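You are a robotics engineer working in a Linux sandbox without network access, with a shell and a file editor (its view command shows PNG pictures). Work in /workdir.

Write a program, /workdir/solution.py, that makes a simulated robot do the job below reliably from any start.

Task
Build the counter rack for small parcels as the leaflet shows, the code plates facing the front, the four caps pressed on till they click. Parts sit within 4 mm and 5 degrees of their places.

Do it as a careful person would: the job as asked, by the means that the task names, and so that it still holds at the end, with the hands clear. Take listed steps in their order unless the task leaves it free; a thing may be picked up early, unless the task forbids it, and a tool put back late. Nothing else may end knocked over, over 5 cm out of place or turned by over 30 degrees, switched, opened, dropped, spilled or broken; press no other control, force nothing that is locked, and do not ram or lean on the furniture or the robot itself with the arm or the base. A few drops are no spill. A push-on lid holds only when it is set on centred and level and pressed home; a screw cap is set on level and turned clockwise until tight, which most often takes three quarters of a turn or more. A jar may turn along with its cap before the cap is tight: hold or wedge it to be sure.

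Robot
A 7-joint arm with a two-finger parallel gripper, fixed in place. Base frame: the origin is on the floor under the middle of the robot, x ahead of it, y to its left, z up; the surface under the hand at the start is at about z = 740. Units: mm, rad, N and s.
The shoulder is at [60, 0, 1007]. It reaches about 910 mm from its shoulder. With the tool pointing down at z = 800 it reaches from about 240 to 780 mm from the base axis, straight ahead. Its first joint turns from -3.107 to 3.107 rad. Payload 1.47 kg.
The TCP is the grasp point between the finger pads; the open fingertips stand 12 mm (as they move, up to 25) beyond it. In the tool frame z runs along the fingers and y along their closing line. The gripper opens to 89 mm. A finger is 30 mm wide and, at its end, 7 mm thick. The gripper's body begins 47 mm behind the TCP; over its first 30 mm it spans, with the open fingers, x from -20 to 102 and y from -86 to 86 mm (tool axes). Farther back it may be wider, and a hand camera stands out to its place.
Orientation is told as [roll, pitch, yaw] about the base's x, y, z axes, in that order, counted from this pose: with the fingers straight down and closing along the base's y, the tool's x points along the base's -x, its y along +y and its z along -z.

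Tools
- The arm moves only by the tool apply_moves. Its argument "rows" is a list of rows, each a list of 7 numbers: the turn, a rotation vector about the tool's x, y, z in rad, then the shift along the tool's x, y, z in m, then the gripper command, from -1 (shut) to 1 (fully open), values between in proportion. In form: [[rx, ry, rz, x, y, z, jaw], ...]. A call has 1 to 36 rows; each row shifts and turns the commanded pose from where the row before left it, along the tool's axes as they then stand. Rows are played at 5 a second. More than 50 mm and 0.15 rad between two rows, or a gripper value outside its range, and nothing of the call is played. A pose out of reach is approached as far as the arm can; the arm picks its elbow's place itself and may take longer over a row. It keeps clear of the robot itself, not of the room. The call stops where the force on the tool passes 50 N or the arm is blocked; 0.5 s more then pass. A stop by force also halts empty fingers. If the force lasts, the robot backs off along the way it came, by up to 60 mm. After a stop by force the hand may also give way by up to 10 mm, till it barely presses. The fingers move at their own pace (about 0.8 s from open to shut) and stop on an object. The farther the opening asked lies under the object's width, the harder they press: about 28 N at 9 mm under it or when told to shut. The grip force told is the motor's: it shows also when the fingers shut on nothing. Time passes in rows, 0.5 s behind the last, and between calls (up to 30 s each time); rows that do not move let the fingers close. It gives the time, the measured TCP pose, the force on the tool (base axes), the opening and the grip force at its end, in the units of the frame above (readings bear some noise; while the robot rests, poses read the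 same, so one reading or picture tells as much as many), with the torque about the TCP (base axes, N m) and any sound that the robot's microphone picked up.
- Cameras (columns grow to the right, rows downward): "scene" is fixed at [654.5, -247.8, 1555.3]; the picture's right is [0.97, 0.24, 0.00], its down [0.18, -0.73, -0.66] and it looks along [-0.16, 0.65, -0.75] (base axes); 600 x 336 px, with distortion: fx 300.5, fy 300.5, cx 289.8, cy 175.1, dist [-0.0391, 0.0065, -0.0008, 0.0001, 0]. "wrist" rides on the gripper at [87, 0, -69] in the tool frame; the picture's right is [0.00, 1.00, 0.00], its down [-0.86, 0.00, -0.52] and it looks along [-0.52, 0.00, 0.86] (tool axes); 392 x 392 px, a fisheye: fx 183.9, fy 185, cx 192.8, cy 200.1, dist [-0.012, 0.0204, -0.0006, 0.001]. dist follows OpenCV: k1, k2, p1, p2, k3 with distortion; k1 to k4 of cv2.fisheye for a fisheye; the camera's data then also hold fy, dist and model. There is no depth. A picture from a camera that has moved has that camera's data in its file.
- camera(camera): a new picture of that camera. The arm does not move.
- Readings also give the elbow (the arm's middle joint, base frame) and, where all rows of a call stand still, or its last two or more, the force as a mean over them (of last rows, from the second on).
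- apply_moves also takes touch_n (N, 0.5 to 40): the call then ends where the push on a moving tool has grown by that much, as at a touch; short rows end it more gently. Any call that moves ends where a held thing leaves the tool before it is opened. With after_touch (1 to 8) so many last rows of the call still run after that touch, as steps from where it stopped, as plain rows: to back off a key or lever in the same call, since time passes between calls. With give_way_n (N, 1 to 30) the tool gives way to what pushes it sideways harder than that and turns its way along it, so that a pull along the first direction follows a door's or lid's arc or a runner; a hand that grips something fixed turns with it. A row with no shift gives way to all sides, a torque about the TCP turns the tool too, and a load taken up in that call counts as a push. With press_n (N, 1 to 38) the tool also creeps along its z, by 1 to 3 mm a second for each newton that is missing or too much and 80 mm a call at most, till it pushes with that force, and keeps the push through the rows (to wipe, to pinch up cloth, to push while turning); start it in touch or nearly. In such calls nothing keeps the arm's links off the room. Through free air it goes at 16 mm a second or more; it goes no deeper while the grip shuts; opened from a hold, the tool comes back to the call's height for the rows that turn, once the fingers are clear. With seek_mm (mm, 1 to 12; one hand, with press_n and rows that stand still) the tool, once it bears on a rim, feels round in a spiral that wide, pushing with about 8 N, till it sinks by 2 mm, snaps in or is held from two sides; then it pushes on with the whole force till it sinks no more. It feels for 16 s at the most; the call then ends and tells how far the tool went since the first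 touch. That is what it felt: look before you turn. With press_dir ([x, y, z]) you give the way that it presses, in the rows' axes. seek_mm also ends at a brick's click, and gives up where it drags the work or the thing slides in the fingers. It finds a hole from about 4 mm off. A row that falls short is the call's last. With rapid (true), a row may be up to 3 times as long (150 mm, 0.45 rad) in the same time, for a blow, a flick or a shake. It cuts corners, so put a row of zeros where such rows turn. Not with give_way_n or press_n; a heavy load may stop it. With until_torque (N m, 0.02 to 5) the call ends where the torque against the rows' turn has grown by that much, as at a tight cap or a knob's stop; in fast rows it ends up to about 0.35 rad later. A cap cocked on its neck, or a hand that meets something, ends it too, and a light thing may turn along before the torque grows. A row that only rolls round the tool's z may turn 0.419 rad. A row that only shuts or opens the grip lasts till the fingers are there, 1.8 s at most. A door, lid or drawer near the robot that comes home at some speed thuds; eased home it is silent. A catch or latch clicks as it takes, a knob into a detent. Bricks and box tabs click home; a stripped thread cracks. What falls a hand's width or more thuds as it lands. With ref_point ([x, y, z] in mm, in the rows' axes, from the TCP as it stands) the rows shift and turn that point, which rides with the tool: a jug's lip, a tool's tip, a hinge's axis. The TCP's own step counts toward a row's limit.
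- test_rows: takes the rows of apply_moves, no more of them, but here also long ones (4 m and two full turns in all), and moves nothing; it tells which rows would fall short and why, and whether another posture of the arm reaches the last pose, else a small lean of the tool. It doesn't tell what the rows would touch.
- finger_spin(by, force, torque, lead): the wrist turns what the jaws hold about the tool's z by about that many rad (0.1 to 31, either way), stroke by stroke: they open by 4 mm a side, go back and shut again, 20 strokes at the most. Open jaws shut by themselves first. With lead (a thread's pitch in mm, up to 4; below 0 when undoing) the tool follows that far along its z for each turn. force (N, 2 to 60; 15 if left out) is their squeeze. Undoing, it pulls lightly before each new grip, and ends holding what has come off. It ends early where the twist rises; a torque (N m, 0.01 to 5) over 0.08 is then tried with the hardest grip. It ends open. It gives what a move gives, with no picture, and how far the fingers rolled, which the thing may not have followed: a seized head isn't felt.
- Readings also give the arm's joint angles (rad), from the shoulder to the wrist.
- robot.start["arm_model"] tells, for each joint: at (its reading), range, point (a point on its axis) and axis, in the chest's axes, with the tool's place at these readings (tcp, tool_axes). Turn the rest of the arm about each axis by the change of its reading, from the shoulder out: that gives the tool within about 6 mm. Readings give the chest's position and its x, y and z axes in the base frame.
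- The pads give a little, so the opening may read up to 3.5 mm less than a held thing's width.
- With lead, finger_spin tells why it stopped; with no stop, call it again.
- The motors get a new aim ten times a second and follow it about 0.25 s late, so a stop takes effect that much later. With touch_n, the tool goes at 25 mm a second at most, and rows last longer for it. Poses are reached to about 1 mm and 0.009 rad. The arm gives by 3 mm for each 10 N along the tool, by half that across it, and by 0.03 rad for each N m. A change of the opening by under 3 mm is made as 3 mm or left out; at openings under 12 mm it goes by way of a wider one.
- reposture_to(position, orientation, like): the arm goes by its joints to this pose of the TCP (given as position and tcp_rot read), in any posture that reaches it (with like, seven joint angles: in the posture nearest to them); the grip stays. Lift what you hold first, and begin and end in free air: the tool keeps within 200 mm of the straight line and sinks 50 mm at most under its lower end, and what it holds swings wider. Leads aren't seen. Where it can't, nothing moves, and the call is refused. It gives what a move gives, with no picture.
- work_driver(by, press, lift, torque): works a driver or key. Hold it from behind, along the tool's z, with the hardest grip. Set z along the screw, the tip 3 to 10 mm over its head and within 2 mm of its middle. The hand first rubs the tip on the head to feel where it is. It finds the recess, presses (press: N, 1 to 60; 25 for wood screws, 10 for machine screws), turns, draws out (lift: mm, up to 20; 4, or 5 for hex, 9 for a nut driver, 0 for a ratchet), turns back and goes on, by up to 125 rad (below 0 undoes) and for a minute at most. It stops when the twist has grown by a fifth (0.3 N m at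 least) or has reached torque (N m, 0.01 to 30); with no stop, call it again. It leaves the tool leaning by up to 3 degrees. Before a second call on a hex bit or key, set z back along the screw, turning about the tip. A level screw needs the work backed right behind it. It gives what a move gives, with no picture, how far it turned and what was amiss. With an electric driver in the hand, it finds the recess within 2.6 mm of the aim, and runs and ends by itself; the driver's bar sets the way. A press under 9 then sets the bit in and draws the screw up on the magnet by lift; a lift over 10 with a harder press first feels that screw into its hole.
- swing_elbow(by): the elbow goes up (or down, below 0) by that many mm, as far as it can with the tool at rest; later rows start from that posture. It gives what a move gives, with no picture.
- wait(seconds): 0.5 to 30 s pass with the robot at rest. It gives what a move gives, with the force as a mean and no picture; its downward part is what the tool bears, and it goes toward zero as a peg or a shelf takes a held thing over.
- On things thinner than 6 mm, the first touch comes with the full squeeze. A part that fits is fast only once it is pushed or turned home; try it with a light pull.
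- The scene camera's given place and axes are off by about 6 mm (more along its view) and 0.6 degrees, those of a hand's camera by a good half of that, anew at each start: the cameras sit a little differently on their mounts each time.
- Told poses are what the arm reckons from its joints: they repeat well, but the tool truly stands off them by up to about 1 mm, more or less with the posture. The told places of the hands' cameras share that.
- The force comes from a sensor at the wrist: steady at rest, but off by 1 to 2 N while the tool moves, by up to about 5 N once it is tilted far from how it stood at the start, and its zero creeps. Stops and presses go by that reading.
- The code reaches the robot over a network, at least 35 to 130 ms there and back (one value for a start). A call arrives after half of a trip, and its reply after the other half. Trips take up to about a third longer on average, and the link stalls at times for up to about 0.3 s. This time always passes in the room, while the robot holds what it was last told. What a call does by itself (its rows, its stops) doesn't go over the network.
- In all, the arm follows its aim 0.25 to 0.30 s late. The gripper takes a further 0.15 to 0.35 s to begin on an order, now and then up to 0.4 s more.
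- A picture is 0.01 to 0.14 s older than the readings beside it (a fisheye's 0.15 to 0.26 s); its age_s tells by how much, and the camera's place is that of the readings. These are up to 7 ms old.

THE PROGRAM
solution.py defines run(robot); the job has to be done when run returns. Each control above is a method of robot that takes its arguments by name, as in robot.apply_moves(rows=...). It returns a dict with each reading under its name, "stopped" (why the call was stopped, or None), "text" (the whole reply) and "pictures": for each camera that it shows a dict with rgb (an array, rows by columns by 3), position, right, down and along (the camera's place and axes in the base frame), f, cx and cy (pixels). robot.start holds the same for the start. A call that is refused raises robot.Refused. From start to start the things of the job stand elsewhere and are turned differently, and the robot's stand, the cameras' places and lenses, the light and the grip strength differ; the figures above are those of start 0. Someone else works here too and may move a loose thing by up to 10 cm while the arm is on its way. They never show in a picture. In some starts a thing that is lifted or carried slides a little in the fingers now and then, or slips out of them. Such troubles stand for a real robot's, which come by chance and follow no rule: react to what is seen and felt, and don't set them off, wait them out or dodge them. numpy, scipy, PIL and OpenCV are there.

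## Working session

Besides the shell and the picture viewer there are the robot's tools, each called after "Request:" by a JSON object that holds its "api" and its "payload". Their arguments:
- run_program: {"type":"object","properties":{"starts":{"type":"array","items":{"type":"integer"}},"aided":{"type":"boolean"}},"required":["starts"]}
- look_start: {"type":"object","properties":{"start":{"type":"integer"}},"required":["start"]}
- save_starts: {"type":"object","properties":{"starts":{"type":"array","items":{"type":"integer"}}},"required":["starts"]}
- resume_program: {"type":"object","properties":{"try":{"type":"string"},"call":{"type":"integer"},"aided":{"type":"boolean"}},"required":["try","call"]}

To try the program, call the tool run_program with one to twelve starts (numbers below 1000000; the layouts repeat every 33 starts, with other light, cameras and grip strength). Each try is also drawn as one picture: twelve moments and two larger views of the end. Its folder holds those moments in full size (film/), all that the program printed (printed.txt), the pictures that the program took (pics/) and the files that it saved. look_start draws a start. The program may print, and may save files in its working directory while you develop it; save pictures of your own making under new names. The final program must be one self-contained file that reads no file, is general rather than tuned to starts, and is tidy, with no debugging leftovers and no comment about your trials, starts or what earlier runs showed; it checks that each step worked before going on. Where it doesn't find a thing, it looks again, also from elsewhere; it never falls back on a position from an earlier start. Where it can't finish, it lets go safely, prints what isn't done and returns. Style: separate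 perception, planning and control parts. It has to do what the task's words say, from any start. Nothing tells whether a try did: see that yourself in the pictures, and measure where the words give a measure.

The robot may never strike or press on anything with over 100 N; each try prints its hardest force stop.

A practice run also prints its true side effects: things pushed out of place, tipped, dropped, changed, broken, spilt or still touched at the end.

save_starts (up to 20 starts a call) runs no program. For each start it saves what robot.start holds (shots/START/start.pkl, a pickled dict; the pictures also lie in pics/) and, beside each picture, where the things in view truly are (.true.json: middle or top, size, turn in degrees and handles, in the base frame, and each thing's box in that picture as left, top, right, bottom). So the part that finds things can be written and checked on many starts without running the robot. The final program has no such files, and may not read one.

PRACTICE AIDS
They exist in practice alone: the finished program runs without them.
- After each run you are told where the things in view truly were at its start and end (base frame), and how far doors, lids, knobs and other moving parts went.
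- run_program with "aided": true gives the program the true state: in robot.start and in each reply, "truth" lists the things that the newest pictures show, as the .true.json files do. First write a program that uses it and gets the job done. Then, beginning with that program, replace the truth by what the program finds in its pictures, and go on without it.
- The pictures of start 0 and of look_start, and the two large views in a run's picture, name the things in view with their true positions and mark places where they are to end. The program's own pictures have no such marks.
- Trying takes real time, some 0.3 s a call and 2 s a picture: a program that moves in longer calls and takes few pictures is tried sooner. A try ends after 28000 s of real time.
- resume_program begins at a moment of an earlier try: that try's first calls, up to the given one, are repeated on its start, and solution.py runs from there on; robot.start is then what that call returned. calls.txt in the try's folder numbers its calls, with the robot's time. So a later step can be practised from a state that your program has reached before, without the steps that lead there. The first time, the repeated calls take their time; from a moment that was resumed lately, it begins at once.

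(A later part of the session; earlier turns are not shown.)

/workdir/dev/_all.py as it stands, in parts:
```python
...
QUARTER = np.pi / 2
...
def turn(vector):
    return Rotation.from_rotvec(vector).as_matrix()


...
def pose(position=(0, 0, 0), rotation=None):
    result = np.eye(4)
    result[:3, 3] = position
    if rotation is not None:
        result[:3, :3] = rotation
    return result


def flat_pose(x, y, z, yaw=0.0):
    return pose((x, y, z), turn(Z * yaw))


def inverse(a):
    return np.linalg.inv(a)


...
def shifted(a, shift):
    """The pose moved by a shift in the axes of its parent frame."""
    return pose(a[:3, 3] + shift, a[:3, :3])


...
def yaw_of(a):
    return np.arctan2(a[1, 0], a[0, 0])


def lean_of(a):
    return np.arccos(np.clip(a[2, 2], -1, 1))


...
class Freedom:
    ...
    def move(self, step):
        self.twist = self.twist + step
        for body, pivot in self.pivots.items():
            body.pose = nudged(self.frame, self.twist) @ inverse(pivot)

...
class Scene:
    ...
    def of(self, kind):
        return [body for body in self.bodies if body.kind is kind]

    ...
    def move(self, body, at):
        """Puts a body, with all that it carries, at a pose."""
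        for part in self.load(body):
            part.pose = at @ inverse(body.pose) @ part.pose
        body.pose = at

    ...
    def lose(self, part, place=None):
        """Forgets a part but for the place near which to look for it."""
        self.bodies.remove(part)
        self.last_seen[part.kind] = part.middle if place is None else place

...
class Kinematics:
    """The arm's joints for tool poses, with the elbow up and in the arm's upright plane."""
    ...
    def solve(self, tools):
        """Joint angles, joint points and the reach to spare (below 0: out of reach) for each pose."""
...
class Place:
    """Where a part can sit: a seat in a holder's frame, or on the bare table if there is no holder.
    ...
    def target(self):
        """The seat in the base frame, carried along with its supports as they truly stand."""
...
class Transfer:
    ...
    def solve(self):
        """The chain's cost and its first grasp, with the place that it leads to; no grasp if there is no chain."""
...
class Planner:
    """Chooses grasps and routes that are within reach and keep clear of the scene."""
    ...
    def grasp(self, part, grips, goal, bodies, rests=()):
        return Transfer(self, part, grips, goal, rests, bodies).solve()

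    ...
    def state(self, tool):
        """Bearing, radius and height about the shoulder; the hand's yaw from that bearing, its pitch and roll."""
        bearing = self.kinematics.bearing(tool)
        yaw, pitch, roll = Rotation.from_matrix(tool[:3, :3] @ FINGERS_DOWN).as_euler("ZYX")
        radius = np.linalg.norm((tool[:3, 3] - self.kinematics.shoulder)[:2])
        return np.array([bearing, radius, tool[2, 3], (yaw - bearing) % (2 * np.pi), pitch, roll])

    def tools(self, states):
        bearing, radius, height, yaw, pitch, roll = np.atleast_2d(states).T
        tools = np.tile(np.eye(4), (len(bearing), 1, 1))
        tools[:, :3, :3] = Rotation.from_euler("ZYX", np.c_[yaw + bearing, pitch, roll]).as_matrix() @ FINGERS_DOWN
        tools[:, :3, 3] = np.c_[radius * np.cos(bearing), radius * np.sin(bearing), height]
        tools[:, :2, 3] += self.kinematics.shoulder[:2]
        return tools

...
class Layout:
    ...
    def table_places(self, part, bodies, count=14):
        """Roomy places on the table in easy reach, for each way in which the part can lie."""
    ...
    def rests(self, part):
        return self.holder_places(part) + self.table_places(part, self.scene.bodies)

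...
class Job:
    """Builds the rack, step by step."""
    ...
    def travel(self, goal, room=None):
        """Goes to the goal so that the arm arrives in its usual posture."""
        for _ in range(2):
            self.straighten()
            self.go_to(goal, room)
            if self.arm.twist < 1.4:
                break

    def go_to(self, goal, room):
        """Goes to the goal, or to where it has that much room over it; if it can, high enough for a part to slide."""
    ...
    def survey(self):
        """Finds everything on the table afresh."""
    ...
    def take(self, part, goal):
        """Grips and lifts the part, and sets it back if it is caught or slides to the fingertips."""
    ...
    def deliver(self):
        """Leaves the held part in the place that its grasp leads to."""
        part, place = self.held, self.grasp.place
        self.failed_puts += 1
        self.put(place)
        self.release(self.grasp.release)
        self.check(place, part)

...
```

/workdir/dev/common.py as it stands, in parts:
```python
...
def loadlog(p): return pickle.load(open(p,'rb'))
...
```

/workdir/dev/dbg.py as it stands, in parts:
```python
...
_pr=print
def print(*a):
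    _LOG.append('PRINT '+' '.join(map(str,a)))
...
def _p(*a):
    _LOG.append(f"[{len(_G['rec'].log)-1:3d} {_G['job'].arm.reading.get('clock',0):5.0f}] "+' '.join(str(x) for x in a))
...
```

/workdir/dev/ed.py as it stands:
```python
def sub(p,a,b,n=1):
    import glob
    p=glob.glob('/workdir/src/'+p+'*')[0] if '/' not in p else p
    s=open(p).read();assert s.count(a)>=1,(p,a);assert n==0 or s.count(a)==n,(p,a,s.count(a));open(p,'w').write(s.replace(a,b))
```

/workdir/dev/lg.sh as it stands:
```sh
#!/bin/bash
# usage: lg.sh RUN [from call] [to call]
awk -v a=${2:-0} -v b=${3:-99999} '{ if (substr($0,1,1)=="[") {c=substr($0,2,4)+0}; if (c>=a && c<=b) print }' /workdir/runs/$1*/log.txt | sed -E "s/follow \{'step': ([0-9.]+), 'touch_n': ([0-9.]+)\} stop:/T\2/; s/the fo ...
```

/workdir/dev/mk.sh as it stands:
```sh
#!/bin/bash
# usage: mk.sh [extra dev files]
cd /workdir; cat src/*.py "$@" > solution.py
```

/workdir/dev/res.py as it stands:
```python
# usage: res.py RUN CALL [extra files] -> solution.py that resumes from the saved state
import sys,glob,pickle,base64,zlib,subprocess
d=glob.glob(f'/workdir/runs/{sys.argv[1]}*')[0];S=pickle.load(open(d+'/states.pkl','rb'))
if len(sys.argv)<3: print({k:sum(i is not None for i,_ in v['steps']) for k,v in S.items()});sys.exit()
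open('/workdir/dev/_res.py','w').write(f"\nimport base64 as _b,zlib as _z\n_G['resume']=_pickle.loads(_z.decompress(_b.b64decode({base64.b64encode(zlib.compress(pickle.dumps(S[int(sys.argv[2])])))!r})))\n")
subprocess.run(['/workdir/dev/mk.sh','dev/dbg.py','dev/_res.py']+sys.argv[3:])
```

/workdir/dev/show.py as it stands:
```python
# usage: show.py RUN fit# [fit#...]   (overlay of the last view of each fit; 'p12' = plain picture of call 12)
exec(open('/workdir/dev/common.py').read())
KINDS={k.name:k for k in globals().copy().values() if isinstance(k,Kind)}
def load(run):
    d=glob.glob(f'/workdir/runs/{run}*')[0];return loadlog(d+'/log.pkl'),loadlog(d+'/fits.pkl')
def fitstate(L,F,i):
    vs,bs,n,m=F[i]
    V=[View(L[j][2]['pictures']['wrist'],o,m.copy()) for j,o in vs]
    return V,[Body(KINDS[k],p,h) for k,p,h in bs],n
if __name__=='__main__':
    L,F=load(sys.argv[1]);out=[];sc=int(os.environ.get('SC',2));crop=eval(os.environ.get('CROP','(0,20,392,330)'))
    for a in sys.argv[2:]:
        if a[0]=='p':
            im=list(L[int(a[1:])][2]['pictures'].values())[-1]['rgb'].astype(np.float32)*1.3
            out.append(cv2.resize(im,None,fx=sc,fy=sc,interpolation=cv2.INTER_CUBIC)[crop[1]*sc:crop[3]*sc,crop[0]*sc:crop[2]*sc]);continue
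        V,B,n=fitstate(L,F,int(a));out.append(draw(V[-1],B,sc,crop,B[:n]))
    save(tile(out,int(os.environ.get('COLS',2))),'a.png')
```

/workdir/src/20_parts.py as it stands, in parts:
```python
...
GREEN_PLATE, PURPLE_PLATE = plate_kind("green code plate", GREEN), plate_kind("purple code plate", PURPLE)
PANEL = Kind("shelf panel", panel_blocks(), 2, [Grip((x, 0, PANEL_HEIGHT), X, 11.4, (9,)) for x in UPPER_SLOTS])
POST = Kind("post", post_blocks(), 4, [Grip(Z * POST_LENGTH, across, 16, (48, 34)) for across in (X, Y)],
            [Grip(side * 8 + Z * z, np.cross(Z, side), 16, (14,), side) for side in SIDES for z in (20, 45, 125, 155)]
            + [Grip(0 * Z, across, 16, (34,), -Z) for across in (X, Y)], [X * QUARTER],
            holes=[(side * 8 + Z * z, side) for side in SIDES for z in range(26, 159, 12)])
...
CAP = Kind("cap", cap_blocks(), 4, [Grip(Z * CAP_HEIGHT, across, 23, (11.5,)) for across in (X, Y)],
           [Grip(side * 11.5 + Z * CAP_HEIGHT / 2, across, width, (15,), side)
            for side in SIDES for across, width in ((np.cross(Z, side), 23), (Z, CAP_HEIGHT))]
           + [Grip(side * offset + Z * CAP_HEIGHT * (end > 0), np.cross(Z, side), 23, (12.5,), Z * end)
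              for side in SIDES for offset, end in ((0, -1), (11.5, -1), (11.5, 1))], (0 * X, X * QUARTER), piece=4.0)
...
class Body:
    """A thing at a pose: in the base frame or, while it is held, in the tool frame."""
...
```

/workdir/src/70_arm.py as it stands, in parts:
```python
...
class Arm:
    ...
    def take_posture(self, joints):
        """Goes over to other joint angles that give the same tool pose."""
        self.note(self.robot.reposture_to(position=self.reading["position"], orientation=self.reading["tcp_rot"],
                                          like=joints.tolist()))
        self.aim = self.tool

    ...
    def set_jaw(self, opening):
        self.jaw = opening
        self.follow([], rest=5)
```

Request:
{"api": "run_program", "payload": {"starts": [0,14,15,16]}}

```text
start 0: the program ran to its end; ended at 2237 s after 780 calls; force stops 1, the hardest at 50 N; side effects: none; picture: runs/025_start0/film.png
truly, at the start (base frame, mm): rack base middle [470.0, 412.0, 762.0], turned -47.0 degrees; rack post middle [343.0, 644.0, 833.0], turned -45.0 degrees; rack post middle [380.0, 607.0, 833.0], turned -45.0 degrees; rack post middle [303.0, 605.0, 833.0], turned -45.0 degrees; rack post middle [340.0, 568.0, 833.0], turned -45.0 degrees; front beam middle [316.0, 242.0, 753.0], turned -51.0 degrees; rear beam middle [371.0, 281.0, 753.0], turned -44.0 degrees; shelf panel middle [178.0, 525.0, 764.0], turned 45.0 degrees; wire back middle [282.0, 821.0, 766.0], turned 61.0 degrees; shelf divider middle [628.0, 277.0, 768.0], turned -45.0 degrees; shelf divider middle [656.0, 249.0, 768.0], turned -45.0 degrees; shelf divider middle [684.0, 221.0, 768.0], turned -45.0 degrees; shelf divider middle [713.0, 192.0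, 768.0], turned -45.0 degrees; shelf divider middle [741.0, 164.0, 768.0], turned -45.0 degrees; code plate middle [566.0, 176.0, 763.0], turned -45.0 degrees; code plate middle [640.0, 103.0, 763.0], turned -45.0 degrees
truly, at the end (base frame, mm): rack base middle [488.0, 479.0, 762.0], turned 34.0 degrees; rack post middle [557.0, 600.0, 843.0], turned 34.0 degrees; rack post middle [350.0, 461.0, 843.0], turned 34.0 degrees; rack post middle [627.0, 496.0, 844.0], turned 34.0 degrees; rack post middle [420.0, 359.0, 844.0], turned 34.0 degrees; front beam middle [521.0, 436.0, 885.0], turned 38.0 degrees; rear beam middle [644.0, 555.0, 757.0], turned -45.0 degrees; shelf panel middle [473.0, 493.0, 811.0], turned 33.0 degrees; wire back middle [282.0, 821.0, 766.0], turned 61.0 degrees; shelf divider middle [441.0, 448.0, 779.0], turned 34.0 degrees; shelf divider middle [487.0, 480.0, 779.0], turned 34.0 degrees; shelf divider middle [533.0, 511.0, 779.0], turned 34.0 degrees; shelf divider middle [713.0, 192.0, 768.0], turned -45.0 degrees; shelf divider middle [741.0, 164.0, 768.0], turned -45.0 degrees; code plate middle [528.0, 419.0, 774.0], turned 34.0 degrees; code plate middle [640.0, 103.0, 763.0], turned -45.0 degrees
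seated 10 calls 781 cpu 769 troubles ['shelf panel does not sit where it was pu', 'elf panel was not found', 'elf panel was not found', 'elf panel was not found', 'elf panel was not found', 'elf panel was not found', 'elf panel was not found', 'elf panel was not found', 'elf panel was not found', 'slid shelf panel 6', 'shelf panel slid in the fingers', 'elf panel was not found']

start 14: the program ran to its end; ended at 702 s after 360 calls; force stops 0; side effects: none; picture: runs/025_start14/film.png
truly, at the start (base frame, mm): rack base middle [471.0, 425.0, 762.0], turned -47.0 degrees; rack post middle [343.0, 644.0, 833.0], turned -45.0 degrees; rack post middle [380.0, 607.0, 833.0], turned -45.0 degrees; rack post middle [303.0, 605.0, 833.0], turned -45.0 degrees; rack post middle [340.0, 568.0, 833.0], turned -45.0 degrees; front beam middle [260.0, 306.0, 753.0], turned -54.0 degrees; rear beam middle [418.0, 255.0, 753.0], turned 131.0 degrees; shelf panel middle [178.0, 525.0, 764.0], turned 45.0 degrees; wire back middle [152.0, 677.0, 766.0], turned 62.0 degrees; shelf divider middle [628.0, 277.0, 768.0], turned -45.0 degrees; shelf divider middle [656.0, 249.0, 768.0], turned -45.0 degrees; shelf divider middle [684.0, 221.0, 768.0], turned -45.0 degrees; shelf divider middle [713.0, 192.0, 768.0], turned -45.0 degrees; shelf divider middle [741.0, 164.0, 768.0], turned -45.0 degrees; code plate middle [566.0, 176.0, 763.0], turned -45.0 degrees; code plate middle [640.0, 103.0, 763.0], turned -45.0 degrees
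truly, at the end (base frame, mm): rack base middle [471.0, 425.0, 762.0], turned -47.0 degrees; rack post middle [602.0, 376.0, 843.0], turned -47.0 degrees; rack post middle [431.0, 558.0, 843.0], turned -47.0 degrees; rack post middle [512.0, 291.0, 843.0], turned -47.0 degrees; rack post middle [341.0, 473.0, 843.0], turned -47.0 degrees; front beam middle [425.0, 381.0, 853.0], turned -47.0 degrees; rear beam middle [516.0, 467.0, 853.0], turned 133.0 degrees; shelf panel middle [472.0, 425.0, 865.0], turned -47.0 degrees; wire back middle [517.0, 467.0, 892.0], turned 133.0 degrees; shelf divider middle [510.0, 384.0, 779.0], turned -47.0 degrees; shelf divider middle [446.0, 453.0, 887.0], turned -46.0 degrees; shelf divider middle [498.0, 398.0, 887.0], turned -47.0 degrees; code plate middle [418.0, 374.0, 774.0], turned -47.0 degrees; code plate middle [418.0, 374.0, 861.0], turned -47.0 degrees; post cap middle [602.0, 376.0, 928.0], turned -46.0 degrees; post cap middle [341.0, 473.0, 928.0], turned -46.0 degrees
seated 19 calls 361 cpu 136 troubles ['slid post 26']

start 15: the program ran to its end; ended at 699 s after 358 calls; force stops 0; side effects: none; picture: runs/025_start15/film.png
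truly, at the start (base frame, mm): rack base middle [496.0, 336.0, 762.0], turned -54.0 degrees; rack post middle [343.0, 573.0, 833.0], turned -45.0 degrees; rack post middle [380.0, 537.0, 833.0], turned -45.0 degrees; rack post middle [303.0, 534.0, 833.0], turned -45.0 degrees; rack post middle [340.0, 497.0, 833.0], turned -45.0 degrees; front beam middle [317.0, 165.0, 753.0], turned -39.0 degrees; rear beam middle [345.0, 254.0, 753.0], turned 125.0 degrees; shelf panel middle [178.0, 454.0, 764.0], turned 45.0 degrees; wire back middle [236.0, 680.0, 766.0], turned 47.0 degrees; shelf divider middle [628.0, 206.0, 768.0], turned -45.0 degrees; shelf divider middle [656.0, 178.0, 768.0], turned -45.0 degrees; shelf divider middle [684.0, 150.0, 768.0], turned -45.0 degrees; shelf divider middle [713.0, 122.0, 768.0], turned -45.0 degrees; shelf divider middle [741.0, 93.0, 768.0], turned -45.0 degrees; code plate middle [566.0, 105.0, 763.0], turned -45.0 degrees; code plate middle [640.0, 32.0, 763.0], turned -45.0 degrees
truly, at the end (base frame, mm): rack base middle [496.0, 336.0, 762.0], turned -54.0 degrees; rack post middle [619.0, 271.0, 843.0], turned -54.0 degrees; rack post middle [472.0, 473.0, 843.0], turned -54.0 degrees; rack post middle [520.0, 198.0, 843.0], turned -54.0 degrees; rack post middle [371.0, 400.0, 843.0], turned -54.0 degrees; front beam middle [444.0, 298.0, 853.0], turned -54.0 degrees; rear beam middle [545.0, 372.0, 853.0], turned 126.0 degrees; shelf panel middle [496.0, 336.0, 865.0], turned -54.0 degrees; wire back middle [546.0, 373.0, 892.0], turned 126.0 degrees; shelf divider middle [463.0, 381.0, 779.0], turned -54.0 degrees; shelf divider middle [474.0, 367.0, 887.0], turned -54.0 degrees; shelf divider middle [518.0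, 305.0, 887.0], turned -54.0 degrees; code plate middle [436.0, 292.0, 774.0], turned -54.0 degrees; code plate middle [437.0, 292.0, 861.0], turned -54.0 degrees; post cap middle [371.0, 400.0, 928.0], turned -144.0 degrees; post cap middle [520.0, 198.0, 928.0], turned -54.0 degrees
seated 19 calls 359 cpu 124 troubles []

start 16: the program ran to its end; ended at 696 s after 364 calls; force stops 0; side effects: none; picture: runs/025_start16/film.png
truly, at the start (base frame, mm): rack base middle [493.0, 320.0, 762.0], turned -52.0 degrees; rack post middle [343.0, 573.0, 833.0], turned -45.0 degrees; rack post middle [380.0, 537.0, 833.0], turned -45.0 degrees; rack post middle [303.0, 534.0, 833.0], turned -45.0 degrees; rack post middle [340.0, 497.0, 833.0], turned -45.0 degrees; front beam middle [251.0, 220.0, 753.0], turned 128.0 degrees; rear beam middle [380.0, 221.0, 753.0], turned 135.0 degrees; shelf panel middle [178.0, 454.0, 764.0], turned 45.0 degrees; wire back middle [142.0, 590.0, 766.0], turned -122.0 degrees; shelf divider middle [628.0, 206.0, 768.0], turned -45.0 degrees; shelf divider middle [656.0, 178.0, 768.0], turned -45.0 degrees; shelf divider middle [684.0, 150.0, 768.0], turned -45.0 degrees; shelf divider middle [713.0, 122.0, 768.0], turned -45.0 degrees; shelf divider middle [741.0, 93.0, 768.0], turned -45.0 degrees; code plate middle [566.0, 105.0, 763.0], turned -45.0 degrees; code plate middle [640.0, 32.0, 763.0], turned -45.0 degrees
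truly, at the end (base frame, mm): rack base middle [493.0, 320.0, 762.0], turned -52.0 degrees; rack post middle [618.0, 259.0, 844.0], turned -52.0 degrees; rack post middle [465.0, 457.0, 844.0], turned -52.0 degrees; rack post middle [521.0, 183.0, 844.0], turned -52.0 degrees; rack post middle [368.0, 381.0, 844.0], turned -52.0 degrees; front beam middle [443.0, 281.0, 853.0], turned -52.0 degrees; rear beam middle [541.0, 358.0, 853.0], turned 128.0 degrees; shelf panel middle [493.0, 321.0, 865.0], turned -52.0 degrees; wire back middle [542.0, 358.0, 892.0], turned 128.0 degrees; shelf divider middle [493.0, 321.0, 779.0], turned -52.0 degrees; shelf divider middle [527.0, 276.0, 779.0], turned -52.0 degrees; shelf divider middle [469.0, 350.0, 887.0], turned -52.0 degrees; shelf divider middle [517.0, 291.0, 887.0], turned -52.0 degrees; code plate middle [435.0, 275.0, 774.0], turned -52.0 degrees; code plate middle [436.0, 275.0, 861.0], turned -52.0 degrees; post cap middle [368.0, 381.0, 929.0], turned 128.0 degrees
seated 19 calls 365 cpu 124 troubles ['posture']
```

```bash
cd /workdir && grep -n "SEATED post" runs/025_start0/log.txt | tail -1; W=170 dev/lg.sh 025_start0 150 230 | grep -v "T5\|PRINT" | head -70
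```

```text
131:[159   316] SEATED post (0.7 0.3 0.1 | 0.0 0.0 -0.0)
[151 302] fit#51 base 0.79 (0.2 -0.8 0 | 0 0 -0.1);
[151 302] fit#52 held post slid -0.3 tell 0.65 (0.1 0 -0.3 | 0 0.1 0)
[153 307] T4 None left (0.1 0.1 0.1 | 0 0.1 -0.1) F [-0.3 0.1 -0.3] w 16.0 
[154 307] fit#53 base 0.80 (0 0.2 0.3 | 0 0 0);
[154 307] fit#54 held post slid -0.6 tell 0.55 (0.2 0 -0.6 | 0 0.1 0)
[155 310] T4 None left (0.5 0.3 -0.5 | 0.2 -0.2 0) F [-0.2 0.1 -0.1] w 16.0 
[156 312] T3 row 10(1.4 0.5 -8.2 | 0 0.2 0) F [0.1 0. 1.5] w 16.0 
[156 312] LOWER post True height 1.4 q [0.5 0. ] 
[159 316] fit#55 post 0.72 (-0.5 -0.3 0 | -0.1 0 0); base 0.80 (-0.2 0 -0.2 | 0 0 0);
[159 316] SEATED post (0.7 0.3 0.1 | 0 0 0)
[161 322] fit#56 rear beam 0.65 (0.2 -0.6 0.1 | 0 0 0);
[161 322] GRASP rear beam at [ 0. 0. 26.] out [0. 0. 1.] w 11.8 tilt 0 slant 0 depth 8.5 open 34 -> step
[165 329] T10 None left (-0.4 0 0.2 | 0 0 0) F [-0.4 0. -0.6] w 12.1 
[166 329] fit#57 held rear beam slid -0.6 tell 0.67 (0 0.1 -0.6 | 0 -0.1 0)
[166 329] TOOK rear beam w 12.1 F [-0.4 0. -0.6] q [0.5 1.6]
[168 333] fit#58 base 0.71 (0.8 -0.2 -0.6 | 0 -0.1 0.1);
[168 333] fit#59 post 0.26 (0 0.1 0 | 0 0 0); post 0.54 (0 -0.1 0 | -0.1 0.1 0);
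[168 333] fit#60 held rear beam slid 0 tell 0.66 (0 0.2 0 | 0 0 -0.1)
[170 337] T4 None left (0.1 0.3 0.1 | 0.1 -0.1 0.2) F [-0.3 -0.1 -0.8] w 12.1 
[171 337] fit#61 base 0.74 (0.3 0.1 -0.1 | 0 0 0);
[171 337] fit#62 post 0.25 (0.1 0.1 0 | 0 0 0); post 0.55 (0 -0.1 0.1 | 0 0 0);
[171 337] fit#63 held rear beam slid 0 tell 0.65 (0 0.2 0 | 0 0 0)
[172 340] T4 None left (-0.1 0 0 | 0.1 -0.1 -0.2) F [-0.3 -0.2 -0.7] w 12.1 
[173 346] T3 row 26(0.1 -0.2 -8.4 | 0.1 -0.1 -0.1) F [-0.5 0. 0.6] w 12.1 
[173 346] LOWER rear beam True height 1.4 q [0.5 1.8] 
[176 349] fit#64 rear beam 0.63 (-0.1 -0.3 0 | 0 -0.5 0); base 0.73 (0.1 -0.1 0.1 | 0 0 0);
[176 349] SEATED rear beam (-0.2 -0.2 0.2 | 0 -0.5 0)
[178 356] fit#65 front beam 0.78 (-1.6 1.1 0 | 0 0 0.1);
[178 356] GRASP front beam at [ 0. 0. 26.] out [0. 0. 1.] w 11.8 tilt 0 slant 0 depth 8.5 open 34 -> step
[182 364] T10 None left (0.1 0.3 0.3 | 0 0.1 0) F [-0.3 0. -0.9] w 12.1 
[183 364] fit#66 held front beam slid 0.1 tell 0.68 (-0.5 0 0.1 | 0 0 0)
[183 364] TOOK front beam w 12.1 F [-0.3 0. -0.9] q [ 0.9 -1.6]
[185 367] fit#67 base 0.67 (-0.9 1.0 0 | 0 0 0.1);
[185 367] fit#68 post 0.64 (0.4 0.2 0 | 0.1 -0.1 0); post 0.55 (0 0.1 0 | 0 0 0);
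[185 367] fit#69 held front beam slid -0.3 tell 0.69 (0 0 -0.3 | -0.1 0.1 -0.1)
[187 371] T4 None left (-0.3 0.2 1.0 | 0 -0.1 0) F [-0.2 -0.1 -1. ] w 12.1 
[188 371] fit#70 base 0.68 (0.1 -0.1 0.1 | 0 0 0);
[188 371] fit#71 post 0.64 (0.3 0.1 0 | 0.1 -0.1 0); post 0.54 (0 0 0 | 0 0 0);
[188 371] fit#72 held front beam slid 0 tell 0.67 (0 -0.1 0 | -0.1 0.1 0)
[189 374] T4 None left (-0.6 -0.1 0 | 0 -0.1 0) F [-0.2 -0.2 -0.9] w 12.1 
[190 380] T3 row 26(0.5 0.5 -7.7 | -0.1 0.1 0) F [ 0. -0.2 0.4] w 12.1 
[190 380] LOWER front beam True height 0.7 q [ 0.9 -1.3] 
[193 384] fit#73 front beam 0.74 (-1.2 0.3 0.6 | 0 0.1 -0.1); base 0.66 (0.1 0 0 | 0 0 0);
[193 384] SEATED front beam (-0.8 0 0.9 | 0.1 0.2 -0.2)
[195 389] fit#74 shelf panel 0.75 (0.6 0.6 0.1 | 0.1 -0.2 -0.1);
[195 389] GRASP shelf panel at [38. 0. 19.] out [0. 0. 1.] w 11.4 tilt 0 slant 0 depth 9 open 33 -> step
[199 396] T10 None left (0.1 0.1 0 | -0.1 0.1 0) F [-0.1 0. -1.5] w 11.3 
[200 396] fit#75 held shelf panel slid 0 tell 0.75 (-0.4 -0.1 0 | -0.1 -0.1 0)
[200 396] TOOK shelf panel w 11.3 F [-0.1 0. -1.5] q [ 0.8 -0.7]
[202 402] fit#76 base 0.63 (0.2 -0.7 0.4 | 0 0 0.1);
[202 402] fit#77 front beam 00 (0 0 0 | 0 0 0); rear beam 0.64 (-0.2 0 0.3 | -0.1 0.1 0.1);
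[202 402] fit#78 held shelf panel slid 0 tell 0.83 (0 0.1 0 | -0.1 0 -0.1)
[204 409] T4 None left (-0.4 0.2 1.0 | 0.1 0.1 0.1) F [-0.2 -0.5 -1.4] w 11.3 
[205 409] fit#79 base 0.64 (0 0 0.5 | -0.1 0 -0.1);
[205 409] fit#80 front beam 0.74 (0.2 0.4 0 | 0 0.2 0.2); rear beam 0.65 (-0.1 -0.1 0.3 | -0.4 0.1 0.1);
[205 409] fit#81 held shelf panel slid 0 tell 0.78 (-0.1 0 0 | -0.2 0 -0.1)
[206 412] T4 None left (0.4 0.4 -0.3 | 0 0.1 0.1) F [-0.1 -0.3 -1.4] w 11.3 
[207 414] T3 row 6:he force on the tool left (0.7 -0.1 -6.6 | 0 0.1 0.1) F [-0.2 -0.1 -1.1] w 11.3 
[207 414] LOWER shelf panel True height -0.4 q [0.5 0.2] 
[210 418] fit#82 shelf panel 0.13 (-0.2 0.8 -0.5 | 0 -0.2 0.2); base 0.75 (0 0 0 | 0 0 -0.1);
[210 418] TROUBLE the shelf panel does not sit where it was put
[221 436] hunt#0 shelf panel r 220 0.56 [470. 412. 805.] up[ 0. -0. -1.]; 0.54 [468. 411. 811.] up[-0.1 -0. -1. ]; 0.37 [491. 405. 786.] up[ 0. -0. -1.]
[229 471] hunt#1 shelf panel r 145 0.46 [473. 413. 803.] up[ 0. -0. -1.]; 0.34 [481. 409. 801.] up[ 0.1 -0.1 -1. ]; 0.32 [481. 409. 802.] up[-0. -0.1 -1. ]
[229 471] EXAMINED 0.46 [473. 413. 803.] up[ 0. 0. -1.]
[230 486] ELBOW 0.546
```

View /workdir/runs/025_start0/film.png

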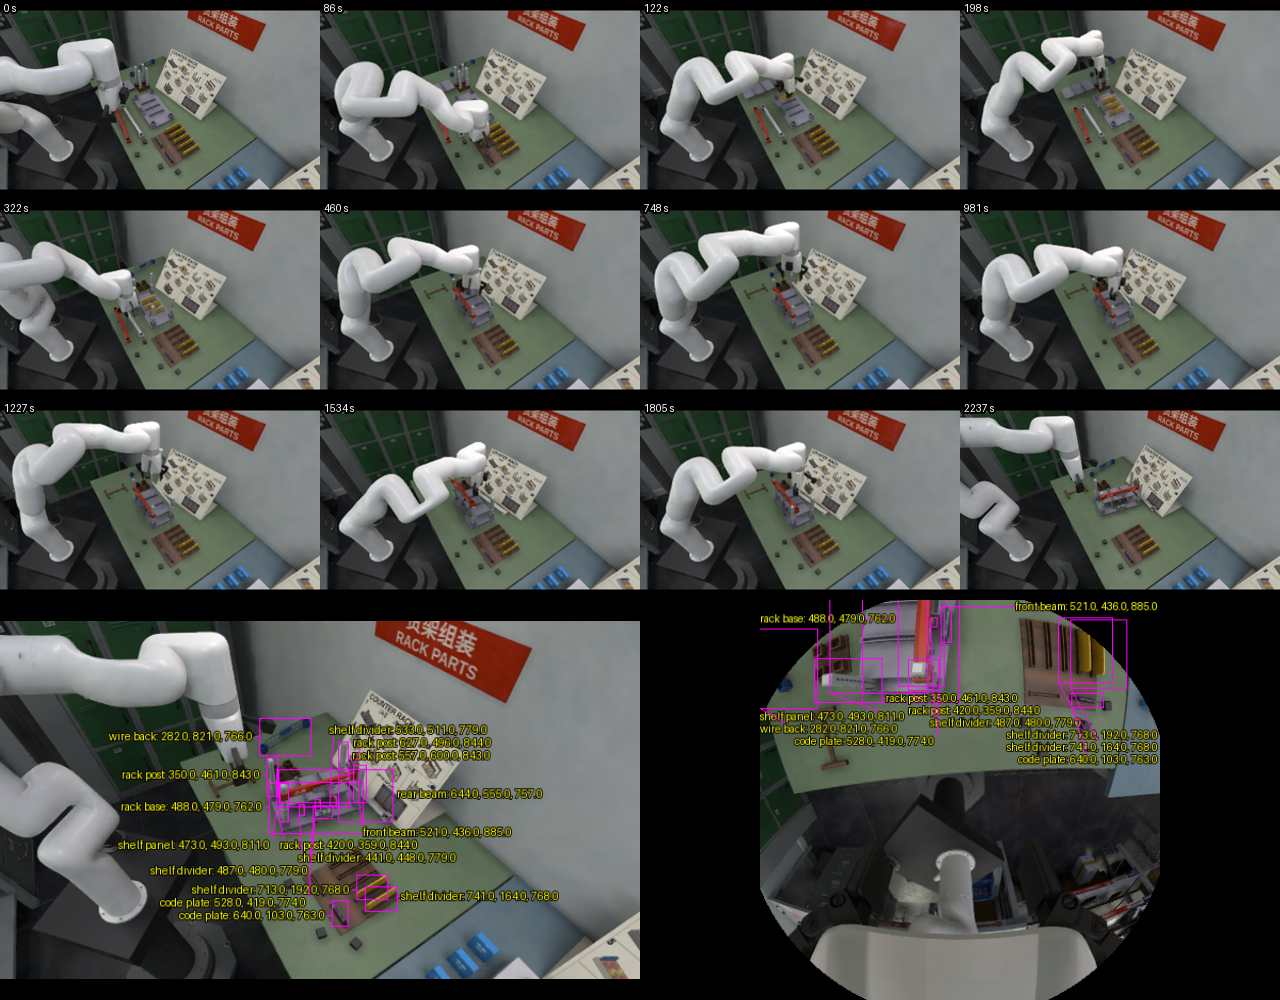

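```bash
cd /workdir && grep SURVEY runs/025_start0/log.txt | head -1 | cut -c1-400; SC=3 COLS=4 CROP="(100,60,290,290)" python dev/show.py 025_start0 p161 56 p176 p210
```

```text
[ 22    70] SURVEY base 471,410,762 -47/0; leaflet 652,564,873 -35/0; tray 657,191,747 -45/0; stand 343,605,754 135/0; green c 567,175,763 -45/0; purple  641,101,763 -45/0; shelf p 179,523,764 45/0; front b 317,240,753 -51/0; rear be 371,278,753 135/0; wire ba 283,818,766 60/0; cap 696,39,747 147/0; cap 471,76,747 25/0; cap 606,44,747 34/0; cap 489,158,747 38/0;
```

View /workdir/dev/a.png

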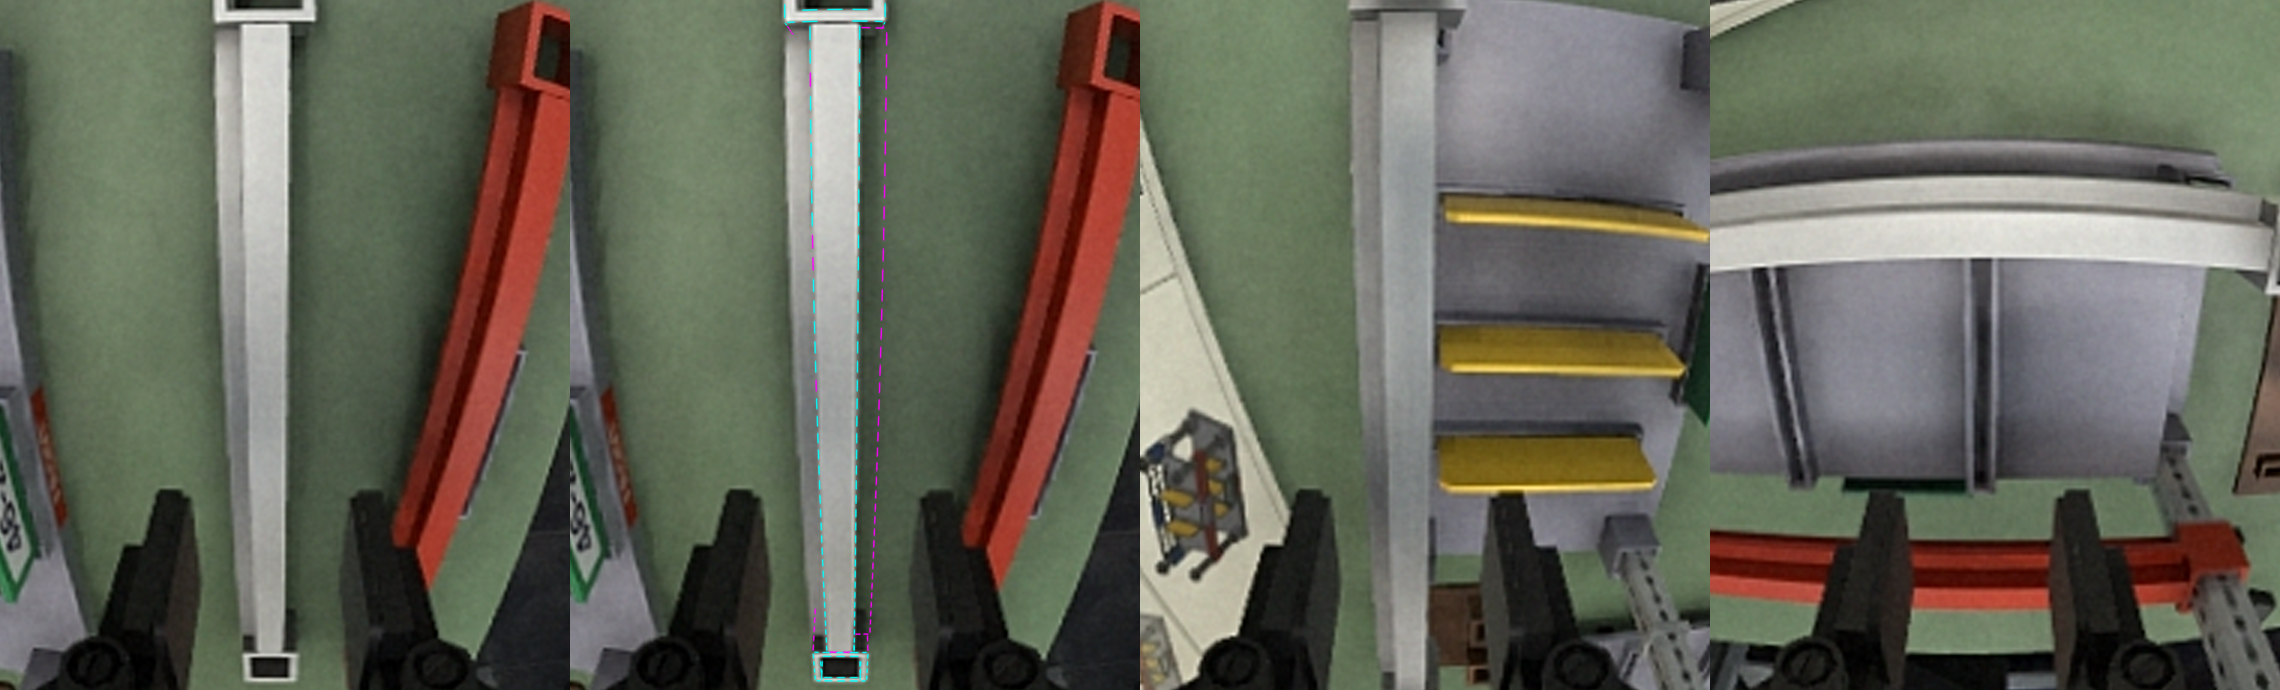

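```bash
cd /workdir && S=330 G=2.2 python dev/hv.py 023_start8 4; python dev/res.py 025_start15 | cut -c1-200
```

```text
{39: 1, 56: 2, 73: 3, 90: 4, 107: 5, 124: 6, 141: 7, 158: 8, 175: 9, 192: 10, 209: 11, 226: 12, 243: 13, 260: 14, 278: 15, 296: 16, 315: 17, 336: 18, 355: 19, 356: 19, 357: 19}
```

View /workdir/dev/a.png

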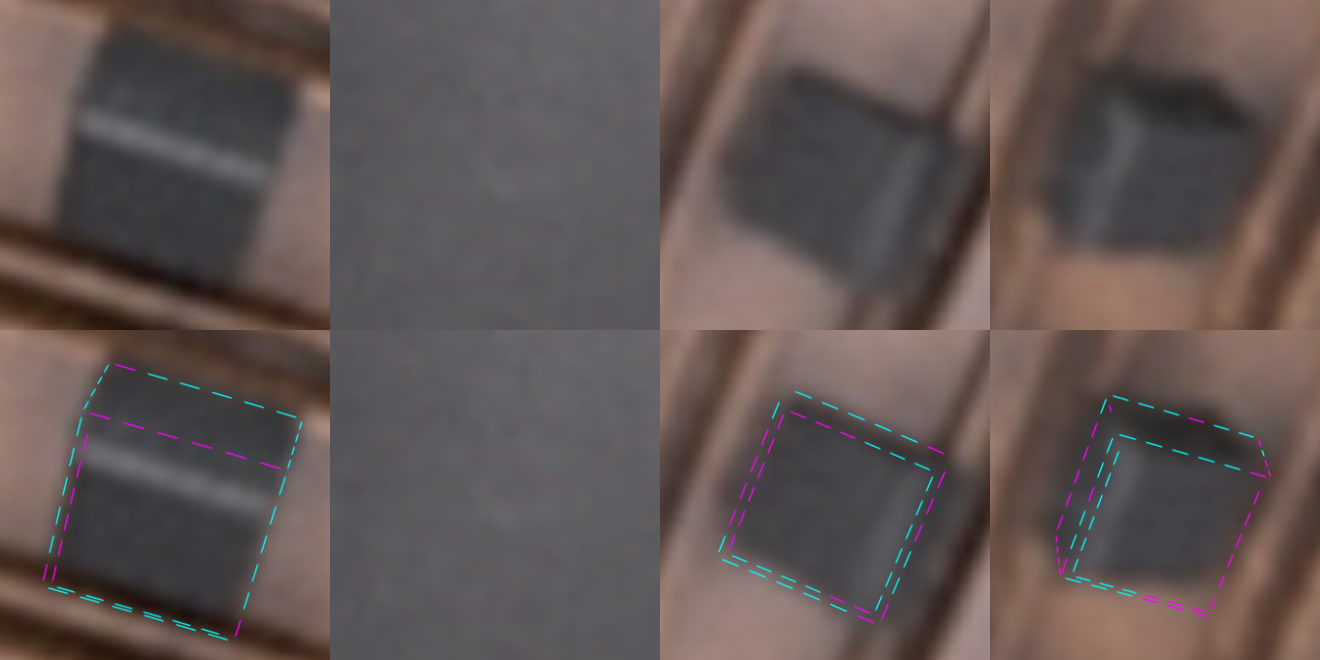

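```bash
cd /workdir && python - <<'E'
import sys; sys.path.insert(0,'/workdir/dev')
from ed import sub
sub('80','[planner.state(arm.aim)[0], 360, 1090, np.pi, 0, 0]','[planner.state(arm.aim)[0], 460, 1090, np.pi, 0, 0]')
E
grep -n -B3 -A3 POSTURE runs/025_start16/log.txt | cut -c1-160
cat > dev/x2.py <<'E'

def _exp(s):
    a=s.arm
    def topple(part,ang,h=40):
        place=[p for p in s.layout.table_places(Body(PANEL,part.pose),s.scene.bodies) if lean_of(p.seat)<0.1][0]
        goal=Place(part.kind,None,flat_pose(*place.seat[:3,3],yaw_of(part.pose)))
        s.take(part,goal)
        at=goal.target@s.grasp.symmetry@inverse(part.pose)
        s.travel(shifted(at,Z*40))
        s.move([shifted(at,Z*6)@pose(Z*h)@pose(rotation=turn(X*ang))@pose(-Z*h)])
        a.set_jaw(88);s.held=None;s.move([shifted(a.aim,Z*80)])
        s.scene.lose(part,goal.target[:3,3]);s.survey()
    plan=s.plan
    for cap,vec in zip(s.scene.of(CAP),(X*QUARTER,X*np.pi)):
        p=[p for p in s.layout.table_places(cap,s.scene.bodies) if lean_of(p.seat)<0.1][0]
        R=p.seat[:3,:3]@turn(vec);goal=Place(CAP,None,pose(np.r_[p.seat[:2,3],740+(11.5 if vec[0]<2 else 7.25)],R)@pose(-CAP.shape.middle))
        for _ in range(4):
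            s.grasp=None
            s.plan=lambda part,g:s.planner.grasp(part,CAP.grips+CAP.handles,g,s.scene.bodies,s.layout.rests(part))[1]
            s.take(cap,goal);s.deliver()
            if s.grasp.place is goal:break
        s.scene.lose(cap);s.survey()
    s.plan=plan
    topple(s.scene.of(PURPLE_PLATE)[0],0.6)
    topple([b for b in s.scene.of(POST) if b.carrier is not s.base][-1],0.5,150)
def _b(s):
    try:_exp(s)
    except Trouble as e:_p('END',e)
Job.build=_b
E
python dev/res.py 025_start15 141 dev/x2.py
```

```text
1-[  3     5] ELBOW 2.264
2:[  5    13] POSTURE [-0.4 -0.4  0.   2.1 -0.   1.5  0. ] None
3-[ 14    26] ELBOW 0.852
4-[ 17    39] ELBOW 0.716
5-[ 27    77] mount (-1.1 0.8 3.4 | -0.1 0.2 0.1) offset [-1.  -0.7 -0.1]
```

Request:
{"api": "resume_program", "payload": {"try": "025_start15", "call": 141}}

```text
start 15: the program ran to its end; ended at 409 s after 59 calls; force stops 0; side effects: none; picture: runs/026_start15/film.png
truly, at the start (base frame, mm): rack base middle [496.0, 336.0, 762.0], turned -54.0 degrees; rack post middle [343.0, 573.0, 833.0], turned -45.0 degrees; rack post middle [380.0, 537.0, 833.0], turned -45.0 degrees; rack post middle [303.0, 534.0, 833.0], turned -45.0 degrees; rack post middle [340.0, 497.0, 833.0], turned -45.0 degrees; front beam middle [317.0, 165.0, 753.0], turned -39.0 degrees; rear beam middle [345.0, 254.0, 753.0], turned 125.0 degrees; shelf panel middle [178.0, 454.0, 764.0], turned 45.0 degrees; wire back middle [236.0, 680.0, 766.0], turned 47.0 degrees; shelf divider middle [628.0, 206.0, 768.0], turned -45.0 degrees; shelf divider middle [656.0, 178.0, 768.0], turned -45.0 degrees; shelf divider middle [684.0, 150.0, 768.0], turned -45.0 degrees; shelf divider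 middle [713.0, 122.0, 768.0], turned -45.0 degrees; shelf divider middle [741.0, 93.0, 768.0], turned -45.0 degrees; code plate middle [566.0, 105.0, 763.0], turned -45.0 degrees; code plate middle [640.0, 32.0, 763.0], turned -45.0 degrees
truly, at the end (base frame, mm): rack base middle [496.0, 336.0, 762.0], turned -54.0 degrees; rack post middle [343.0, 573.0, 833.0], turned -45.0 degrees; rack post middle [472.0, 473.0, 843.0], turned -54.0 degrees; rack post middle [519.0, 198.0, 843.0], turned -53.0 degrees; rack post middle [372.0, 400.0, 843.0], turned -54.0 degrees; front beam middle [317.0, 165.0, 753.0], turned -39.0 degrees; rear beam middle [345.0, 254.0, 753.0], turned 125.0 degrees; shelf panel middle [178.0, 454.0, 764.0], turned 45.0 degrees; wire back middle [236.0, 680.0, 766.0], turned 47.0 degrees; shelf divider middle [463.0, 381.0, 779.0], turned -54.0 degrees; shelf divider middle [496.0, 335.0, 779.0], turned -54.0 degrees; shelf divider middle [529.0, 291.0, 779.0], turned -54.0 degrees; shelf divider middle [713.0, 122.0, 768.0], turned -45.0 degrees; shelf divider middle [741.0, 93.0, 768.0], turned -45.0 degrees; code plate middle [436.0, 292.0, 774.0], turned -54.0 degrees; code plate middle [640.0, 32.0, 763.0], turned -45.0 degrees
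seated 7 calls 60 cpu 30 troubles ['arm was stopped: out of reach', 'arm was stopped: out of reach']
```

```bash
cd /workdir && W=200 dev/lg.sh 026_start15 | grep -v "T3\|T4\|T5\|PRINT\|SURVEY\|fit#.*base\|fit#.* post" | head -40; python - <<'E'
exec(open('/workdir/dev/common.py').read())
L=loadlog('runs/026_start15/log.pkl')
for i,(n,k,r) in enumerate(L):
    if 'position' in r and 'out of reach' in r.get('text',''): print(i,n[:5],len(k.get('rows',[])),np.round(r['position']),np.round(r['tcp_rot'],1),np.round(r['joint angles'],2),[l for l in r['text'].split('\n') if 'reach' in l])
E
```

```text
[ 2 281] fit#0 cap 0.81 (-0.2 -0.1 0 | 0 0 1.3);
[ 2 281] GRASP cap at [-11.5 0. 14.5] out [0. 0. 1.] w 23 tilt 60 slant 60 depth 12.5 open 45 -> table[606. -84. 752.] up[0. 1. 0.]
[ 6 289] T10 None left (-0.1 -0.3 -0.2 | -0.1 0 0) F [1.1 0.2 0.1] w 23.2 
[ 7 289] fit#1 held cap slid -0.1 tell 0.63 (-0.1 0.1 -0.4 | 0 0 0)
[ 7 289] TOOK cap w 23.2 F [1.1 0.2 0.1] q [ 0.1 -2.6]
[ 9 297] fit#2 held cap slid -1.3 tell 0.46 (-1.1 0 -0.8 | 0 -0.1 0)
[ 12 300] fit#3 held cap slid -0.1 tell 0.59 (0 0 -0.1 | 0 0 0)
[ 14 302] LOWER cap True height 1.2 q [-0.1 0.5] 
[ 17 306] fit#4 cap 0.86 (-0.2 0.5 0 | 0 0 0.3);
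[ 27 320] hunt#0 cap r 220 1.15 [610. -89. 752.] up[-1. -0. 0.]; 1.13 [609. -89. 753.] up[1. 0. 0.]; 1.12 [610. -89. 752.] up[-0. -1. 0.]
[ 35 349] hunt#1 cap r 38 1.32 [610. -90. 752.] up[ 1. -0. 0.]; 1.32 [610. -90. 752.] up[-1. 0. 0.]; 1.27 [609. -89. 753.] up[ 1. -0. 0.]
[ 35 349] EXAMINED 1.32 [610. -90. 752.] up[ 1. -0. 0.]
[ 35 349] mount (0.9 -2.9 1.8 | 0.1 0.2 -0.4) offset [-0.2 1.1 0.2]
[ 37 367] fit#5 cap 0.77 (0.8 1.0 0 | 0 0 1.5);
[ 37 367] GRASP cap at [ 0. -11.5 14.5] out [0. 0. 1.] w 23 tilt -40 slant 40 depth 12.5 open 45 -> table[486. 56. 752.] up[0. 1. 0.]
[ 41 374] T10 None left (-0.3 0.1 -0.3 | 0 0 -0.1) F [ 1. -0.3 -0.1] w 23.2 
[ 42 374] fit#6 held cap slid -0.4 tell 0.77 (-0.2 0 -0.4 | 0 0 0)
[ 42 374] TOOK cap w 23.2 F [ 1. -0.3 -0.1] q [-0. 0.6]
[ 44 382] fit#7 held cap slid 2.8 tell 0.81 (-1.5 0 2.6 | 0 -2.2 0)
[ 47 385] fit#8 held cap slid 2.8 tell 0.86 (-1.6 0 2.5 | 0 -2.2 0)
[ 49 388] LOWER cap True height -4.5 q [-0.1 -2.7] 
[ 52 392] fit#9 cap 0.82 (0.2 -0.3 0 | 0 0 -0.2);
[ 54 401] ELBOW 3.009
[ 55 405] follow {} stop: h left (-13.1 -0.2 37.5 | -3.2 12.0 17.9) F [-0.5 0. 0.2] w 44.4 
[ 55 405] TROUBLE the arm was stopped: out of reach
[ 55 405] END the arm was stopped: out of reach
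[ 58 408] ELBOW 3.06
[ 59 409] follow {} stop: h left (-11.9 -0.8 31.7 | -4.0 10.5 15.1) F [-0.4 0. 0.2] w 44.4 
[ 59 409] TROUBLE the arm was stopped: out of reach
54 swing 0 [450. 120. 818.] [0.  0.9 2.1] [-2.2  -0.72  3.01  1.94  2.26 -1.04 -0.57] ['out of reach, approached as far as the arm can: row 1']
55 apply 19 [ 487.  131. 1052.] [0.  0.2 3.1] [-2.72 -0.25  3.06  1.46  3.06 -1.24 -2.77] ['out of reach, approached as far as the arm can: row 15 (row 15: joint 3, 5 at its end (1 is at the shoulder); short by 14.0 mm and 0.14 rad)']
58 swing 0 [ 487.  132. 1052.] [0.  0.2 3.1] [-2.72 -0.25  3.06  1.46  3.06 -1.24 -2.76] ['out of reach, approached as far as the arm can: row 1']
59 apply 5 [ 488.  133. 1058.] [ 0.   0.2 -3.1] [-2.72 -0.28  3.06  1.4   3.06 -1.29 -2.82] ['out of reach, approached as far as the arm can: row 1 (row 1: joint 3, 5 at its end (1 is at the shoulder); short by 7.0 mm and 0.087 rad)']
```

```bash
cd /workdir && cat > dev/x3.py <<'E'

def _b(s):
    a=s.arm;P=s.planner
    _pr(np.array(a.reading['joint angles']),a.reading['clock'])
    try:
        a.take_posture(P.kinematics.solve([a.aim])[0][0]);_pr('direct',np.array(a.reading['joint angles']),a.reading['clock'],a.reading['text'][:300])
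    except s.arm.robot.Refused as e:
        _pr('refused',e)
        t=P.tools([P.state(a.aim)[0],600,1130,np.pi,1.1,0])[0];_pr(P.kinematics.solve([t])[0])
        with contextlib.suppress(Trouble):s.go_to(t,100)
        _pr(np.array(a.reading['joint angles']),a.reading['position'])
        a.take_posture(P.kinematics.solve([a.aim])[0][0]);_pr('stretched',np.array(a.reading['joint angles']),a.reading['clock'])
Job.build=_b
Job.finish=lambda s:None
E
python dev/res.py 026_start15; python dev/res.py 026_start15 57 dev/x3.py; tail -4 runs/026_start15/calls.txt; cat > dev/q.py <<'E'
exec(open('/workdir/dev/common.py').read())
L=loadlog('runs/021_start8/log.pkl');P=Planner(Kinematics(L[0][2]))
for r in (300,400,500,600,700):
    print(r,[np.round(P.kinematics.solve(P.tools([0.5,r,780,np.pi,p,0]))[0][0][[1,4,5]],1) for p in (-1,-.5,0,.5,1)])
print(P.kinematics.solve(P.tools([0.5,600,1130,np.pi,1.1,0]))[0],P.kinematics.solve(P.tools([0.5,600,1130,np.pi,-1.1,0]))[0])
E
python dev/q.py;  S=330 G=2.0 python dev/hv.py 026_start15 1
```

```text
{56: 7, 57: 7}
197 406.1 s apply_moves
198 407.1 s apply_moves
199 408.1 s swing_elbow
200 409.1 s apply_moves
300 [array([ 0.6, -0. ,  1.6]), array([ 0.2, -0. ,  1. ]), array([-0.1, -0. ,  0.4]), array([-0.1, -0. , -0.5]), array([ 1. , -0. , -1.9])]
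400 [array([ 0.9, -0. ,  1.8]), array([ 0.4, -0. ,  1.2]), array([ 0.1, -0. ,  0.5]), array([ 0.1, -0. , -0.4]), array([ 0.7, -0. , -1.5])]
500 [array([0. , 0. , 6.2]), array([ 0.7, -0. ,  1.4]), array([0.4, 0. , 0.6]), array([ 0.3, -0. , -0.2]), array([ 0.7, -0. , -1.2])]
600 [array([ 0.8, -0. ,  7.8]), array([1.4, 0. , 1.9]), array([0.7, 0. , 0.8]), array([ 0.5,  0. , -0. ]), array([ 0.8, -0. , -0.9])]
700 [array([ 0.9, -0. ,  7.8]), array([ 0.9, -0. ,  7.5]), array([1.1, 0. , 1.1]), array([0.8, 0. , 0.2]), array([ 0.9, -0. , -0.7])]
[[ 0.5  -0.11  0.    2.29  0.   -0.13 -0.  ]] [[ 0.5  -0.11  0.    2.17 -0.    7.44 -0.  ]]
```

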